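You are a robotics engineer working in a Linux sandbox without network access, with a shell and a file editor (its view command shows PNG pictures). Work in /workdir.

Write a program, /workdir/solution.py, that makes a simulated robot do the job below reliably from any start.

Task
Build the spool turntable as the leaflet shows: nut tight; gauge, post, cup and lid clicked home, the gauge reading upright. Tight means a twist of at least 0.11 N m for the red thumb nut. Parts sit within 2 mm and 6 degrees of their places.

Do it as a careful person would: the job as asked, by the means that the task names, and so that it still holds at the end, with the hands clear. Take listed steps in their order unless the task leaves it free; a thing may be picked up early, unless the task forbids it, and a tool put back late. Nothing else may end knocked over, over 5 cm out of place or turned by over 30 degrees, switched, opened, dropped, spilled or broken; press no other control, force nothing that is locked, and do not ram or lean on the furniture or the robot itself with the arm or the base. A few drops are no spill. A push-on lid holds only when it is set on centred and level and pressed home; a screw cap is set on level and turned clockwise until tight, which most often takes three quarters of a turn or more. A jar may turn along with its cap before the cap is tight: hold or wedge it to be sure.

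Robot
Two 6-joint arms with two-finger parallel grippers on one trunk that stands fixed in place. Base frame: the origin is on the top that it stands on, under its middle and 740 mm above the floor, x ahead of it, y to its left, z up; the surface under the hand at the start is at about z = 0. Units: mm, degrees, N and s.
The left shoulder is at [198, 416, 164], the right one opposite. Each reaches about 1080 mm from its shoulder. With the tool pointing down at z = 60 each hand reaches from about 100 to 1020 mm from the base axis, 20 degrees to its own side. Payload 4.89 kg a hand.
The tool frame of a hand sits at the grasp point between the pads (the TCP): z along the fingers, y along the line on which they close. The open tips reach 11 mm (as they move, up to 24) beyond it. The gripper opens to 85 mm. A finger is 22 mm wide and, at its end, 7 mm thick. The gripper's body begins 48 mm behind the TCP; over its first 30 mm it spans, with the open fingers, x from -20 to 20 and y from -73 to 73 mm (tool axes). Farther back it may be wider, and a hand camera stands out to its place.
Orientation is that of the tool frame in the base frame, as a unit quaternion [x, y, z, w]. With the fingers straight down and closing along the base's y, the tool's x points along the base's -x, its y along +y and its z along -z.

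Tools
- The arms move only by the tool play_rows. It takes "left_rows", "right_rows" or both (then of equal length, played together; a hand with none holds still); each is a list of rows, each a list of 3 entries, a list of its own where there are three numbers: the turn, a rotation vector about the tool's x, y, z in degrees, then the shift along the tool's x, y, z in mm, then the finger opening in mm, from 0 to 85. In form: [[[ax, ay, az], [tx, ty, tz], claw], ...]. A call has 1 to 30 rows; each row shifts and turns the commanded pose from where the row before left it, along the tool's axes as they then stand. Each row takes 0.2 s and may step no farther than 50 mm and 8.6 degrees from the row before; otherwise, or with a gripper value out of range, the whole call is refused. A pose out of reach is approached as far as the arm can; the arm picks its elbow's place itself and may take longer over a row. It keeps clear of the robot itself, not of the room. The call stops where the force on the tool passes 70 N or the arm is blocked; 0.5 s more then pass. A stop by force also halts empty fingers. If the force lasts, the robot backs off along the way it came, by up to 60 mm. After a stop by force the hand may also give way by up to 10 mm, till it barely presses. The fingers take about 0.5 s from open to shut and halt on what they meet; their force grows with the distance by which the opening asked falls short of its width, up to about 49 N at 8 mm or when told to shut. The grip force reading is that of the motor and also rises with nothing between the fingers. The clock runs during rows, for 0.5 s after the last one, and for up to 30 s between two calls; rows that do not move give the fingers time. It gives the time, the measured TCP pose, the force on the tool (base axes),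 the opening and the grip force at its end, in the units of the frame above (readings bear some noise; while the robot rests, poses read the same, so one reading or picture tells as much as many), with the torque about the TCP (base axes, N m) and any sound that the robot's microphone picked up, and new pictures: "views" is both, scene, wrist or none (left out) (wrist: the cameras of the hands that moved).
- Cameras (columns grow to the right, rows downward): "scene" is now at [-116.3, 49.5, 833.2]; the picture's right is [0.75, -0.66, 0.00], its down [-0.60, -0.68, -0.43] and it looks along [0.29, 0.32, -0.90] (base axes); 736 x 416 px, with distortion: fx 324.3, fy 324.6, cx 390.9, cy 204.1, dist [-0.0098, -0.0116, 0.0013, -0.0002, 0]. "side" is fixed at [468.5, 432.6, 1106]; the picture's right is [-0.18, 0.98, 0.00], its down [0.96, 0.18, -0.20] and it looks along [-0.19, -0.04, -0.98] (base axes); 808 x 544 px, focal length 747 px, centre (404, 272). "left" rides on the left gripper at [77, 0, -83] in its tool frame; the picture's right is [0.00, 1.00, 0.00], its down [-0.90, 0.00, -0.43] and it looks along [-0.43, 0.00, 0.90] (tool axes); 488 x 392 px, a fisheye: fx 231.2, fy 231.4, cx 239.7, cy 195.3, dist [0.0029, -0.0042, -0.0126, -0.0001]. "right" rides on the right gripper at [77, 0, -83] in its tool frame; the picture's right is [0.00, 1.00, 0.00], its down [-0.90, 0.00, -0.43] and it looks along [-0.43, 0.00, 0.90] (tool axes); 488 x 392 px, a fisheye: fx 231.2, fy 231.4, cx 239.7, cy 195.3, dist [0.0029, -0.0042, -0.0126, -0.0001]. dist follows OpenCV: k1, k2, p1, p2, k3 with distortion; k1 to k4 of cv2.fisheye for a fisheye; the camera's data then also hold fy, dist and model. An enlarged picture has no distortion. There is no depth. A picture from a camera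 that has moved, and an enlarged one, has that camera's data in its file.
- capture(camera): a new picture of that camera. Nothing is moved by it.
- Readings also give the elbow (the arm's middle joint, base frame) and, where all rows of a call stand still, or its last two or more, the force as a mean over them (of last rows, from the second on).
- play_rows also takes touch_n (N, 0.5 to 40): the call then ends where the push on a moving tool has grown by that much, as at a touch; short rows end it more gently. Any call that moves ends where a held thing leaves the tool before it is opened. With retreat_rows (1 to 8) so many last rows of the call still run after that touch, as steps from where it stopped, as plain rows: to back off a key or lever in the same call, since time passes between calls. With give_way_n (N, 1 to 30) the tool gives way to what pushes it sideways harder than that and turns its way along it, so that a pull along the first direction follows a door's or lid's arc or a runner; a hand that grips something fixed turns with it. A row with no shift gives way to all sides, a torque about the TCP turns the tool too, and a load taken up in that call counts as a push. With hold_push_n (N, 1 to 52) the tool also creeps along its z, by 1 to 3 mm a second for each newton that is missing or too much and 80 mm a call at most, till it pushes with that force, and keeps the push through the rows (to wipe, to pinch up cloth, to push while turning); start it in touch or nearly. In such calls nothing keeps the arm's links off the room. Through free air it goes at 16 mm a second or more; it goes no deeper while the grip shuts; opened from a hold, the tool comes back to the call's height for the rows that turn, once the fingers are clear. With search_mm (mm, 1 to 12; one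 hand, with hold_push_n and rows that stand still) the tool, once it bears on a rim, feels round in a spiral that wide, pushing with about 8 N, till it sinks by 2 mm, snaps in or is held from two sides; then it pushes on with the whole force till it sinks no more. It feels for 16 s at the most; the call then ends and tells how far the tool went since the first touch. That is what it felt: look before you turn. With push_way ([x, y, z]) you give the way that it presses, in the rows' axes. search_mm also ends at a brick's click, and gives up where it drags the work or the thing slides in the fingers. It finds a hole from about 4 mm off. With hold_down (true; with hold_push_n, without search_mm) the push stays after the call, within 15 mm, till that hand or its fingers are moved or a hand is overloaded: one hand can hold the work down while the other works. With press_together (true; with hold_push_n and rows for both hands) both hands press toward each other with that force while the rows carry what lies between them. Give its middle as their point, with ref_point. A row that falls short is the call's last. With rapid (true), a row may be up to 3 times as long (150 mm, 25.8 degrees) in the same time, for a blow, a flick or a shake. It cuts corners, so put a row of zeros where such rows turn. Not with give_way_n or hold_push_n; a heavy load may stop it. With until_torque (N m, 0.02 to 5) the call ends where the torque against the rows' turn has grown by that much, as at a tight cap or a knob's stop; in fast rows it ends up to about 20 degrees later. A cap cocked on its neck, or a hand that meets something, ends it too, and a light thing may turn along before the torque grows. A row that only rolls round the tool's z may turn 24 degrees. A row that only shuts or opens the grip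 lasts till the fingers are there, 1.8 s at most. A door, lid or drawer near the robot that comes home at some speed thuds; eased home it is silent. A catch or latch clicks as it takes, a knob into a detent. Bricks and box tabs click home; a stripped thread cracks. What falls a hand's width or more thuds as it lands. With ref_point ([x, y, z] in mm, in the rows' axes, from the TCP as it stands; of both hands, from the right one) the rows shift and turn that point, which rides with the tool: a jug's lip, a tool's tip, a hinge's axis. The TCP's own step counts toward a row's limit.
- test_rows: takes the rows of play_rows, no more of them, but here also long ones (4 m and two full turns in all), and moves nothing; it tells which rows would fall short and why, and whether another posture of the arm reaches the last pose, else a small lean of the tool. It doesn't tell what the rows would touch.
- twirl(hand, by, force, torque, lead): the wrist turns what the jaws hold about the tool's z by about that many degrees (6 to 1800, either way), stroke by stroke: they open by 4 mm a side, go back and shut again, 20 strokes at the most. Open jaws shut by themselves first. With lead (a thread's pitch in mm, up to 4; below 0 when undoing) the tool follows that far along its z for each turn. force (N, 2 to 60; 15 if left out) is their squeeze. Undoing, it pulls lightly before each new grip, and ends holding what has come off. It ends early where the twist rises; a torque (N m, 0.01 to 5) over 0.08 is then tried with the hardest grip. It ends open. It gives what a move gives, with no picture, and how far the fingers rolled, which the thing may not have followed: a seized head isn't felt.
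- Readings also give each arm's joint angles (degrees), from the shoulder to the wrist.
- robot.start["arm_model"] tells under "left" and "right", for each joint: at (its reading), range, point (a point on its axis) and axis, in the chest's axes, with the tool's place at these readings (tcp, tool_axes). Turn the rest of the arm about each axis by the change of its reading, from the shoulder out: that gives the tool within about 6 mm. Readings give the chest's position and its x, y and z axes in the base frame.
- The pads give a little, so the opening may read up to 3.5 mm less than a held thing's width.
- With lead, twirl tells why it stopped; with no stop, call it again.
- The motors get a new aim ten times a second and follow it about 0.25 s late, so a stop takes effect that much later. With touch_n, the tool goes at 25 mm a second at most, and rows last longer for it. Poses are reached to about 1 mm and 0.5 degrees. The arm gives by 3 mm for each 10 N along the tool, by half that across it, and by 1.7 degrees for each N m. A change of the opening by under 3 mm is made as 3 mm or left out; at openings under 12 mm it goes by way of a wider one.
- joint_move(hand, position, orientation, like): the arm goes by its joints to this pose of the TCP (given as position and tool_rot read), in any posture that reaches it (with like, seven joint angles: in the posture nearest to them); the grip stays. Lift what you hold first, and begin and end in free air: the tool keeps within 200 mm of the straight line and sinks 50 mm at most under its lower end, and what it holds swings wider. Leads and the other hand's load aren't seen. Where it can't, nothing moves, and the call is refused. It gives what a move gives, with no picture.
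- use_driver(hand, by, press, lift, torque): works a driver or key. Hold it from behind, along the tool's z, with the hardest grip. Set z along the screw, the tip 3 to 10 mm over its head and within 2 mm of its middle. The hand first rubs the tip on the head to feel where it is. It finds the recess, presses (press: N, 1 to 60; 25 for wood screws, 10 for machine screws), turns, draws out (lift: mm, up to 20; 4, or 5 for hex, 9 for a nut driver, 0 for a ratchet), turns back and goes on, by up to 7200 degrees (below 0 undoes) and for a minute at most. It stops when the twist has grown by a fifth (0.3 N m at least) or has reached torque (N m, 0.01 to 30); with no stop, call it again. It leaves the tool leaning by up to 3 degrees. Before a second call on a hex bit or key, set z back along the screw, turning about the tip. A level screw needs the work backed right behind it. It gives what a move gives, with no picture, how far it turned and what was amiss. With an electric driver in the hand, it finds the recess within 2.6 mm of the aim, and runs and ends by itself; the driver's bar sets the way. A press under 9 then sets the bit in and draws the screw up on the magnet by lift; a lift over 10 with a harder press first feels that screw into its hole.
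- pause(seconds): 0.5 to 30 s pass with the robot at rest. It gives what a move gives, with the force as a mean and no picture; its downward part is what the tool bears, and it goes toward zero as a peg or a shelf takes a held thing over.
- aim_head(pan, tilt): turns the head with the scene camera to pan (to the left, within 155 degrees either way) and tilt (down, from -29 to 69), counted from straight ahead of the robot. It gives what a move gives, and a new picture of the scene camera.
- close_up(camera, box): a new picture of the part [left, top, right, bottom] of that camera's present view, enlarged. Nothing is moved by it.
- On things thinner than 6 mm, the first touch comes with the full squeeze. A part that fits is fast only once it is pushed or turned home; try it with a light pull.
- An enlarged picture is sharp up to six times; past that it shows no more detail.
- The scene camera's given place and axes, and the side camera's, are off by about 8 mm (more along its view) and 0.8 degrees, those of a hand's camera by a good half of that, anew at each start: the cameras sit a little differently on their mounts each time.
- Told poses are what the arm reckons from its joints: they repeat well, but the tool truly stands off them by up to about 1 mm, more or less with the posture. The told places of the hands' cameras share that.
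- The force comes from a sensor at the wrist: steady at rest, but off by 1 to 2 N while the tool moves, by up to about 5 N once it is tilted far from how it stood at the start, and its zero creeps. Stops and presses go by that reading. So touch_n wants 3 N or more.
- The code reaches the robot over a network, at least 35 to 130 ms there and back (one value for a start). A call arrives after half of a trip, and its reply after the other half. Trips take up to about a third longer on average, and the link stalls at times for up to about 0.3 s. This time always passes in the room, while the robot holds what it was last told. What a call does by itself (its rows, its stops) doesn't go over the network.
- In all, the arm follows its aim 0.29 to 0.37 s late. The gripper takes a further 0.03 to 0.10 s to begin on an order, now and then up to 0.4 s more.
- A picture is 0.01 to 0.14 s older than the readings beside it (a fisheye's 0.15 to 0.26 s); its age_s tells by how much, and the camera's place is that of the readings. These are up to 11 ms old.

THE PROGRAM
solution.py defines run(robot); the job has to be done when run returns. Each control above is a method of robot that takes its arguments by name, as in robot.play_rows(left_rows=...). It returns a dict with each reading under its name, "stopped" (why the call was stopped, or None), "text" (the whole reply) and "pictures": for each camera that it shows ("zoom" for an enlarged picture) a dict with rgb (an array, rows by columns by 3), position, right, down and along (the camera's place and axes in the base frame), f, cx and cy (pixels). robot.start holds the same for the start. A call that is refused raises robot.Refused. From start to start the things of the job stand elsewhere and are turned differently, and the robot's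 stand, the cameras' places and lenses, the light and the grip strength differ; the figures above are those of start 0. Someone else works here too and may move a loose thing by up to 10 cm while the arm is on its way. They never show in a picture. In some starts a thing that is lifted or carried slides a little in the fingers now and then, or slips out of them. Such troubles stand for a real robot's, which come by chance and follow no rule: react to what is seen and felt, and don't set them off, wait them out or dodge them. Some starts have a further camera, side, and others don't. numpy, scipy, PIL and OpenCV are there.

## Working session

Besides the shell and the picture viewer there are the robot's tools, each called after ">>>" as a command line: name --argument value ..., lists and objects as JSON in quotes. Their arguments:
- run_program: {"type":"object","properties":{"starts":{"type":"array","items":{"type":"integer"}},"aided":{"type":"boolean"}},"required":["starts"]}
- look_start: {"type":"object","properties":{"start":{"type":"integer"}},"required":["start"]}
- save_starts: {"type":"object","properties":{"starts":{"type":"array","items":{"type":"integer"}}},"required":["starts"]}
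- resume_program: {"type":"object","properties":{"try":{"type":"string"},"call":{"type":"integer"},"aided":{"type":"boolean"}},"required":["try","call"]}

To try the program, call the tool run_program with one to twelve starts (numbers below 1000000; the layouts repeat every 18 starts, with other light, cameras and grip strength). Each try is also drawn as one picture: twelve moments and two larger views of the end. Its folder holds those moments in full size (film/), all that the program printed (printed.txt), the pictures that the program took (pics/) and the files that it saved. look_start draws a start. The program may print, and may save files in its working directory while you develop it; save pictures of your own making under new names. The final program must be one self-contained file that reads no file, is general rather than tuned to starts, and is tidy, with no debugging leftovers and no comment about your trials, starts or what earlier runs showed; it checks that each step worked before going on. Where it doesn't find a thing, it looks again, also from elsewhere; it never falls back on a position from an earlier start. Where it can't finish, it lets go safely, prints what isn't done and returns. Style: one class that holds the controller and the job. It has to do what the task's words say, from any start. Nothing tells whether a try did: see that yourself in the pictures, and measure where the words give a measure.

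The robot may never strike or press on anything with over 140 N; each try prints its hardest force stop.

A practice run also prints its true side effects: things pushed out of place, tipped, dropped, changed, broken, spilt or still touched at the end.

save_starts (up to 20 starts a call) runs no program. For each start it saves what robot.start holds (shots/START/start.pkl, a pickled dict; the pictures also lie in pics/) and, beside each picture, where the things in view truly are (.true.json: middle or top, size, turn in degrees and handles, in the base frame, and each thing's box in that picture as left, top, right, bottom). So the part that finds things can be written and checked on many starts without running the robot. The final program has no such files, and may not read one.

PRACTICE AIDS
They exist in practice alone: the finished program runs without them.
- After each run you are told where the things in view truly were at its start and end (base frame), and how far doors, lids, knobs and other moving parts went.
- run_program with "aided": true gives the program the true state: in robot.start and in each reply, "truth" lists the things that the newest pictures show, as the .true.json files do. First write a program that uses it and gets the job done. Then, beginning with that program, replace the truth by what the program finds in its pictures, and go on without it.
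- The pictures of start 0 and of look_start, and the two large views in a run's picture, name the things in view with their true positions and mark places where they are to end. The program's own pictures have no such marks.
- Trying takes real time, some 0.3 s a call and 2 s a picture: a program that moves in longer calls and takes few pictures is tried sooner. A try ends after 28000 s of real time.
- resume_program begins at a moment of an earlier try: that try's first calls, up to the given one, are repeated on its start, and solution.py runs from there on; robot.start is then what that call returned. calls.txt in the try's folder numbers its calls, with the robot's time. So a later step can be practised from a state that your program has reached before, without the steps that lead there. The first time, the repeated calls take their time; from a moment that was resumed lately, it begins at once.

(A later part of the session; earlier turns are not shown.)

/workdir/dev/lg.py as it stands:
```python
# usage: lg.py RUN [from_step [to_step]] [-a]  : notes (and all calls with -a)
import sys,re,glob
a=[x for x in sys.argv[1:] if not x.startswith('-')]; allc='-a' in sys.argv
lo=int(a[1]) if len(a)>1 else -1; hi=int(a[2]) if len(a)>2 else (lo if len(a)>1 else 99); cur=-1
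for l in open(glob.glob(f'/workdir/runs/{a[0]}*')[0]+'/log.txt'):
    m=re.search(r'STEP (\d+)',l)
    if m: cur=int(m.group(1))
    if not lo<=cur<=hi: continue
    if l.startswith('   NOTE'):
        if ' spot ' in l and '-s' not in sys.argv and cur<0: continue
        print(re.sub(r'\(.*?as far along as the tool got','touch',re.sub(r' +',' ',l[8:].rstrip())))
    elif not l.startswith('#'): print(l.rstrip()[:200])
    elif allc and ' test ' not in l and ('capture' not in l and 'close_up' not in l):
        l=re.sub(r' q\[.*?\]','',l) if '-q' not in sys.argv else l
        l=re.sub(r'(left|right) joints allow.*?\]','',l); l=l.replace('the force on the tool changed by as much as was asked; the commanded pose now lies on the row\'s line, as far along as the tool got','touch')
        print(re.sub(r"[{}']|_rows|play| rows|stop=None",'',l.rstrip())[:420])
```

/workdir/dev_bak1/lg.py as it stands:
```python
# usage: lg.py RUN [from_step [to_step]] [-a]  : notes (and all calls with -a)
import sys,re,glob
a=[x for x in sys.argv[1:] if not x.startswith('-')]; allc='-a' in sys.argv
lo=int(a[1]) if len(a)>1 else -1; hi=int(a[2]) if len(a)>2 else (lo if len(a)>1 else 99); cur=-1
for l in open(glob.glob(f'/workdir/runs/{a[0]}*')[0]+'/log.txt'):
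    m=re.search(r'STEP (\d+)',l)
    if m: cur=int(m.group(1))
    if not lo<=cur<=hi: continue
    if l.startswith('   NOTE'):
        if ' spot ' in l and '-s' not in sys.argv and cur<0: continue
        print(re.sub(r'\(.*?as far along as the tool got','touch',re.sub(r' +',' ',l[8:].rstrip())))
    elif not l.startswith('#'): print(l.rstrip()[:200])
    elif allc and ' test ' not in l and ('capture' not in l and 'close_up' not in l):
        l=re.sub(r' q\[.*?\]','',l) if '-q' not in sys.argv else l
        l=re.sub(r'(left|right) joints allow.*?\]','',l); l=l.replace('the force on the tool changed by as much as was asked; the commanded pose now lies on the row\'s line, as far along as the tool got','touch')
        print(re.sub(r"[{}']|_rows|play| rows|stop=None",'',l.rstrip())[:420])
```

```bash
cd /workdir/dev && python3 lg.py 025_start11 | cut -c1-170 | grep -v "in hand\|base\|over" | head -70; cat ../runs/025_start11/printed.txt | tail -5; ls ../runs/027_start119
```

```text
#426 738s STEP 12 nut
#426 738s shift [32. 16. 0.] right (75, 0) 2.07
#436 753s grip platter 50.8 38.2 [-0.2 0.4 1.1] [-0.24 1.22 -0.1 ]
#437 756s shifted None [-6.2 -5.2 2.1]
#442 764s plan nut (60, 0) 4.8
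#447 774s sight nut 0.81 [1.19 0.88 0. ] -0.0
#451 781s grip nut 21.9 38.9 [0.2 0.5 1. ] [-0.22 -0.15 0.01]
#452 781s sight nut 0.66 [-0.39 -0.22 0. ] -0.0
#452 781s held [ 0.12 0.16 26.61]
#460 793s support 0.67 [-0.37 0.17 -0. ] [271.76 413.33 0. ] -105.44
#466 802s lowered stopped in row 5 touch 0.6 [-0.1 0.7 0.5]
#466 802s inserted 0.6 False
#468 808s caught True [0. 0. 0.] [ 2.7 3.6 -0.9]
#470 870s twirl 2.4 None
#471 932s twirl 5.8 None
#472 967s twirl 6.8 the twist at the wrist rose to the torque asked for
#476 971s placed 0.82 [ 0.51 0.54 -0.94] [-0.41 0.74 -6.4 ]
#476 971s STEP 13 post
#476 971s plan post (60, 0) 4.04
#479 977s sight post 0.84 [-0.32 0.44 0. ] -0.0
#483 985s grip post 15.6 39.0 [ 0.8 -0.2 1. ] [-0.67 0.04 0.11]
#484 985s sight post 0.56 [-0.83 0.6 0. ] -0.0
#484 985s held [-0.27 0.18 45.52]
#490 991s support 0.64 [0.41 0.28 0. ] [271.39 412.25 0. ] -105.42
#496 1000s lowered stopped in row 6 touch 13.5 [-0.9 0.3 0.6]
#497 1002s pressed 12 {} 10.3 [0.4 0.9 1.1] False
#498 1005s pressed 12 {} 2.2 [-1. -2.5 13.4] False
#499 1007s pressed 12 {} 0.0 [ 0.6 -0.1 11.2] False
#500 1009s pressed 25 {} 0.1 [-1.5 -4.2 25. ] False
#500 1009s inserted 0.9 False
#507 1023s pressed 36 {} 1.3 [-3.3 -7.4 35.8] True
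#507 1023s pushed [ 0.14 0.55 -0.29] True
#511 1027s placed 0.78 [-0.36 0.34 0.25] [-0.25 0.41 -0.9 ]
#511 1027s STEP 14 cup
#511 1027s plan cup (60, 0) 4.09
#514 1032s sight cup 0.74 [-0.98 0.6 0. ] -0.0
#518 1039s grip cup 29.9 38.6 [-0.2 0.3 0.8] [ 0.21 0.34 -0.39]
#519 1039s sight cup 0.55 [-0.27 0.17 0. ] -0.0
#519 1039s held [ 0.55 0.17 27.31]
#526 1049s support 0.83 [-0.4 0.3 0. ] [290.36 325.09 12. ] -105.37
#531 1057s lowered stopped in row 5 touch 7.2 [-0.1 -0.1 1.3]
#532 1059s pressed 8 {} 0.0 [-0.5 -1.4 6.7] False
#533 1062s pressed 8 {'search_mm': 3} 6.0 [0.2 0.3 1.3] False
#534 1064s pressed 12 {} 0.1 [-1.4 -3.6 12.8] False
#535 1066s pressed 25 {} 1.3 [-3.5 -7.1 24.6] True
#535 1066s inserted -0.2 True
#540 1072s placed 0.7 [-0.58 0.27 0.63] [-0.43 0.34 0.21]
#540 1072s STEP 15 felt
#540 1072s plan felt (60, 0) 4.04
#543 1078s sight felt 0.75 [-0.28 1.24 0. ] -0.0
#547 1084s grip felt 20.7 1.1 [0.4 0.3 1. ] [ 0.29 0.41 -0.79]
#548 1084s sight felt 0.47 [-0.78 0.17 0. ] -0.0
#548 1084s held [ 0.8 0.84 33.01]
#555 1094s support 0.84 [-0.42 0.22 -0. ] [290.41 325.03 50. ] -105.49
#561 1103s lowered None -0.2 [-0.6 -0.3 3.2]
#561 1103s inserted -0.2 False
#565 1107s placed 0.71 [-0.32 -0.17 0.52] [-0.07 0.25 0.2 ]
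#565 1107s STEP 16 lid
#565 1107s plan lid (90, 0) 4.8
#569 1116s sight lid 0.63 [ 0.76 -0.06 0. ] -0.0
#573 1123s grip lid 29.9 39.1 [0.1 0.4 1.3] [ 0.75 0.1 -0.79]
#574 1123s sight lid 0.43 [0.5 0.47 0. ] -0.0
#574 1123s held [ 0.21 0.71 25.91]
#579 1133s SLID
#581 1133s support 0.93 [-0.33 0.25 0. ] [290.22 325.24 50. ] -105.5
#587 1142s lowered stopped in row 4 touch 6.99 [ 0. -0.3 0.7]
#588 1144s pressed 12 {} 6.7 [-2.4 -1.9 11.3] False
#589 1146s pressed 12 {} 0.0 [-2.4 -1.5 11.6] False
#590 1149s pressed 25 {} 1.4 [-3.8 -5.8 25.4] True
#590 1149s inserted -1.11 True
calls.txt
film
film.png
pics
printed.txt
solution.py
```

```bash
cd /workdir/dev && python3 lg.py 025_start11 12 12 -a | cut -c1-330 | sed -n '/lowered/,$p'; python3 lg.py 026_start117 5 12 | cut -c1-170 | tail -42
```

```text
#466 802s lowered stopped in row 5 touch 0.6 [-0.1 0.7 0.5]
#466 802s inserted 0.6 False
#467 805.4  right: 13, claw 0.0, hold_push_n: 6, until_torque: 0.18 -> [278.2, 437.8, 83.8] F[2.0, 1.7, 5.5] T[0.1, 0.23, 0.02] w21.9 g38.6 
#468 807.6  right: 7, claw 0.0 -> [278.2, 437.8, 83.8] F[2.7, 3.6, -0.9] T[0.15, 0.17, 0.01] w21.9 g39.2 
#468 808s caught True [0. 0. 0.] [ 2.7 3.6 -0.9]
#469 809.8  right: 7, claw 0.0 -> [278.1, 437.8, 83.8] F[2.1, 2.6, 6.0] T[0.01, 0.16, 0.01] w21.9 g38.8 
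#470 870.2 twirl hand: right, by: 1080, force: 30, torque: 0.18, lead: 1.0 -> [278.5, 437.1, 82.0] F[-0.3, 0.7, 0.7] T[-0.09, -0.05, 0.0] w32.5 g0.0  fingers rolled: 880.0 | strokes: 6
#470 870s twirl 2.4 None
#471 932.1 twirl hand: right, by: 1080, force: 30, torque: 0.18, lead: 1.0 -> [277.6, 437.4, 78.6] F[0.1, 0.4, 0.3] T[-0.07, -0.02, 0.0] w32.5 g0.0  fingers rolled: 900.0 | strokes: 6
#471 932s twirl 5.8 None
#472 967.4 twirl hand: right, by: 1080, force: 30, torque: 0.18, lead: 1.0 -> [278.0, 436.9, 77.6] F[0.2, 0.6, 0.5] T[-0.1, 0.02, -0.01] w32.8 g0.0 stop=the twist at the wrist rose to the torque asked for fingers rolled: 284.0 | strokes: 4 | stopped: the twist at the wrist rose to the torque asked for
#472 967s twirl 6.8 the twist at the wrist rose to the torque asked for
#473 968.8  right: 3, claw 29.0 -> [277.9, 436.9, 77.5] F[-0.1, 0.6, 0.2] T[-0.09, -0.02, -0.01] w28.7 g0.1 
#474 970.7  right: 6, claw 29.0 -> [277.9, 436.9, 104.4] F[0.1, 0.4, -0.3] T[-0.05, 0.02, -0.04] w28.7 g0.1 
#475 971s base 0.61 [ 1.15 -0.16 0.01] [271.08 412.39 0. ] -105.43
#476 971s placed 0.82 [ 0.51 0.54 -0.94] [-0.41 0.74 -6.4 ]
#286 515s support 0.82 [-0.33 0.41 -0.19] [274.95 439.11 15. ] -93.53
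#289 518s in hand 0.74 [-0.51 0.04 0.96] [ 2.4 -0.05 -3.44] [-0. -0. 0.] 16.0
#289 518s SLID
#291 522s over [ 4.77 -0.51 -8.15] [-0.05 0.51 -0.03]
#292 524s lowered None -1.05 [2. 1.8 0.5]
#292 524s inserted -1.05 False
#295 527s base 0.53 [ 0.78 -0.08 0.45] [271.72 414.92 0. ] -93.85
#296 527s placed 0.0 [-1.71 0.13 2.47] [ 5.79 0.54 -3.16]
#296 527s STEP 6 ball
#296 527s plan ball (60, 10) 5.87
#300 536s sight ball 0.53 [-1.71 0.94 0. ] -0.0
#304 543s grip ball 15.6 43.8 [0.9 0.5 0.6] [-0.08 0.27 0.62]
#305 543s sight ball 0.63 [0.11 0.33 0. ] -0.0
#305 543s held [ 5.96 -0.14 31. ]
#306 543s in hand 0.63 [-0.24 0.06 0.32] [0. 0. 0.] [-0. -0. -0.] 15.6
#310 552s in hand 0.51 [-0.24 0.06 0.32] [-1.97 0.07 2.49] [-0. -0. -0.] 15.6
#310 552s SLID
#311 552s base 0.56 [-0.73 -0.82 -0.13] [272.23 413.94 0. ] -93.65
#312 552s support 0.78 [-0.07 -0.06 -0.01] [275.2 438.9 15. ] -93.58
Traceback (most recent call last):
  File "solution.py", line 1415, in run
    b.build()
    ~~~~~~~^^
  File "solution.py", line 1350, in build
    self.place(step)
    ~~~~~~~~~~^^^^^^
  File "solution.py", line 1321, in place
    short = self.insert(step)
  File "solution.py", line 1259, in insert
    pos, rot = self.take_aim(step)
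               ~~~~~~~~~~~~~^^^^^^
  File "solution.py", line 1252, in take_aim
    self.travel(hand, pos + lift, rot)
    ~~~~~~~~~~~^^^^^^^^^^^^^^^^^^^^^^^
  File "solution.py", line 681, in travel
    return self.glide(hand, path, 16.0 if self.held else 45.0)
           ~~~~~~~~~~^^^^^^^^^^^^^^^^^^^^^^^^^^^^^^^^^^^^^^^^^
  File "solution.py", line 603, in glide
    raise RuntimeError(f"the {hand} hand was stopped: {stopped}")
RuntimeError: the left hand was stopped: stopped in row 7 (left hand): the held thing left the tool; the commanded pose is now the measured one

#314 554s after trouble left
```

```bash
cd /workdir/dev && cat t_nut.py | head -40; for r in 021_start11 022_start11 023_start11 024_start11; do echo == $r; grep -n "twirl\|until_torque\|caught\|pull" ../runs/$r/log.txt | cut -c1-260 | sed 's/q\[[^]]*\]//' | head -14; done
```

```text
def build(self, first=0):
    step = STEPS[12]; hand = 'right'
    self.pick(step, self.loose('nut'))
    pos, rot = self.take_aim(step)
    def rep(tag):
        self.note(tag, self.pose(hand)[0] - pos, np.array(self.state[hand + "_ft_force"]), np.array(self.state[hand + "_wrist_torque"]), self.state[hand + "_width"], self.state[hand + "_joint angles"][-1])
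    def pic():
        self.look(hand, self.goal(step) + 12 * UP, 26)
    hover = pos + (step.hover - step.seat) * UP
    self.travel(hand, hover, rot)
    # wind the wrist back
    self.play(hand, [(hover, rot @ turn([0, 0, -75])), (hover, rot @ turn([0, 0, -150]))], rest=3); rep('wound'); pic()
    rot = self.aim[hand][1]
    self.play(hand, [(pos + 14 * UP, rot)], pace=4, rest=3); rep('near'); pic()
    self.play(hand, [(pos - UP, rot)], pace=1.5, rest=2, touch_n=4); rep('touch'); pic()
    self.press(hand, 6); rep('press'); pic()
    for k in range(4):
        self.call('play_rows', right_rows=[[[0, 0, 12.5], [0, 0, 0], 0]] * 6, hold_push_n=6, until_torque=0.15)
        self.aim[hand] = self.pose(hand); rep('turned'); pic()
    here, rot = self.aim[hand]
    self.play(hand, [(here + 4 * UP, rot)], pace=1, rest=2, touch_n=4); rep('pull'); pic()
    self.play(hand, [(here, rot)], pace=1, rest=2); rep('back')
    for k in range(8):
        self.call("twirl", hand=hand, by=720, force=30, torque=0.18, lead=1.0)
        self.aim[hand] = self.pose(hand); rep('twirl'); pic()
        if self.state['stopped']: break
TurntableBuilder.build = build
== 021_start11
680:#448 790.7 twirl {'hand': 'right', 'by': 1800, 'force': 30, 'torque': 0.18, 'lead': 1.0} -> [250.0, 423.6, 83.7] F[0.1, 0.4, 1.1] T[-0.05, -0.05, -0.01] w5.3 g37.3  stop=the grip shut on nothing fingers rolled: 15
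681:   NOTE #448 791s twirl [0.17 0.21 6.6 ]
682:#449 832.7 twirl {'hand': 'right', 'by': 1800, 'force': 30, 'torque': 0.18, 'lead': 1.0} -> [250.4, 423.3, 82.5] F[0.0, 0.1, 0.5] T[0.0, -0.04, -0.01] w12.8 g0.0  stop=it turns too hard, or the strokes slip, at abo
683:   NOTE #449 833s twirl [ 0.57 -0.09  5.4 ]
684:#450 860.6 twirl {'hand': 'right', 'by': 1800, 'force': 30, 'torque': 0.18, 'lead': 1.0} -> [250.2, 423.4, 81.7] F[-0.4, 0.3, 0.7] T[-0.03, -0.07, -0.01] w12.8 g0.0  stop=it turns too hard, or the strokes slip, at 
685:   NOTE #450 861s twirl [0.37 0.01 4.6 ]
== 022_start11
41:#454 781.5 play_rows {'right_rows': '6 rows, claw 0.0', 'hold_push_n': 6, 'until_torque': 0.15} -> [250.1, 421.8, 83.9] F[-0.4, -1.2, 4.7] T[-0.08, -0.01, 0.02] w21.9 g39.3  stop=None right joints allow a turn abou
44:#456 783.5 play_rows {'right_rows': '6 rows, claw 0.0', 'hold_push_n': 6, 'until_torque': 0.15} -> [249.6, 421.5, 83.5] F[-1.6, -3.9, 5.4] T[-0.11, 0.15, 0.01] w21.9 g38.9  stop=None right joints allow a turn about t
47:#458 785.6 play_rows {'right_rows': '6 rows, claw 0.0', 'hold_push_n': 6, 'until_torque': 0.15} -> [249.4, 422.2, 83.3] F[-3.3, -1.1, 4.5] T[-0.18, 0.1, 0.02] w21.9 g38.9  stop=None right joints allow a turn about t
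50:#460 787.8 play_rows {'right_rows': '6 rows, claw 0.0', 'hold_push_n': 6, 'until_torque': 0.15} -> [249.9, 422.6, 83.0] F[0.2, -1.0, 6.6] T[-0.11, 0.3, 0.02] w21.9 g38.5  stop=None right joints allow a turn about t
54:   NOTE #462 790s pull [ 0.63 -0.25  6.1 ] [ 1.2  1.  -2.2] [-0.04  0.31 -0.04] 21.9 151.1
58:#465 843.1 twirl {'hand': 'right', 'by': 720, 'force': 30, 'torque': 0.18, 'lead': 1.0} -> [249.8, 421.5, 81.8] F[0.1, 0.3, 0.4] T[-0.05, 0.01, 0.0] w32.5 g0.0  stop=None fingers rolled: 720.0 | strokes: 5
59:   NOTE #465 843s twirl [ 0.53 -1.25  4.9 ] [0.1 0.3 0.4] [-0.05  0.01  0.  ] 32.5 151.6
61:#467 893.3 twirl {'hand': 'right', 'by': 720, 'force': 30, 'torque': 0.18, 'lead': 1.0} -> [249.9, 421.6, 79.4] F[-0.4, 0.0, 0.4] T[-0.01, -0.06, -0.02] w32.5 g0.1  stop=None fingers rolled: 720.0 | strokes: 5
62:   NOTE #467 893s twirl [ 0.63 -1.15  2.5 ] [-0.4  0.   0.4] [-0.01 -0.06 -0.02] 32.5 151.5
64:#469 939.1 twirl {'hand': 'right', 'by': 720, 'force': 30, 'torque': 0.18, 'lead': 1.0} -> [249.3, 422.0, 77.8] F[-0.6, 0.3, 0.2] T[-0.05, -0.09, -0.01] w32.5 g0.2  stop=the twist at the wrist rose to the torque as
65:   NOTE #469 939s twirl [ 0.03 -0.75  0.9 ] [-0.6  0.3  0.2] [-0.05 -0.09 -0.01] 32.5 -15.6
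== 023_start11
== 024_start11
61:#467 805.5 play_rows {'right_rows': '13 rows, claw 0.0', 'hold_push_n': 6, 'until_torque': 0.18} -> [278.4, 438.0, 83.8] F[0.8, -0.5, 5.4] T[0.01, 0.22, 0.0] w21.9 g39.0  stop=None right joints allow a turn about t
63:   NOTE #468 808s caught True [0. 0. 0.] [ 0.6  0.6 -2.3]
65:#470 872.1 twirl {'hand': 'right', 'by': 1080, 'force': 30, 'torque': 0.18, 'lead': 1.0} -> [278.8, 438.7, 82.5] F[0.0, -0.1, 0.5] T[0.01, -0.01, -0.01] w32.5 g0.0  stop=None fingers rolled: 880.0 | strokes: 6
66:   NOTE #470 872s twirl 1.7 None
67:#471 934.3 twirl {'hand': 'right', 'by': 1080, 'force': 30, 'torque': 0.18, 'lead': 1.0} -> [278.2, 438.1, 80.1] F[0.0, 0.1, 0.8] T[-0.01, -0.01, -0.02] w32.5 g0.1  stop=None fingers rolled: 900.0 | strokes: 6
68:   NOTE #471 934s twirl 4.1 None
69:#472 970.1 twirl {'hand': 'right', 'by': 1080, 'force': 30, 'torque': 0.18, 'lead': 1.0} -> [278.3, 438.3, 79.9] F[-0.3, 0.5, 0.6] T[-0.08, -0.06, -0.02] w32.8 g0.0  stop=the twist at the wrist rose to the torque as
70:   NOTE #472 970s twirl 4.3 the twist at the wrist rose to the torque asked for
```

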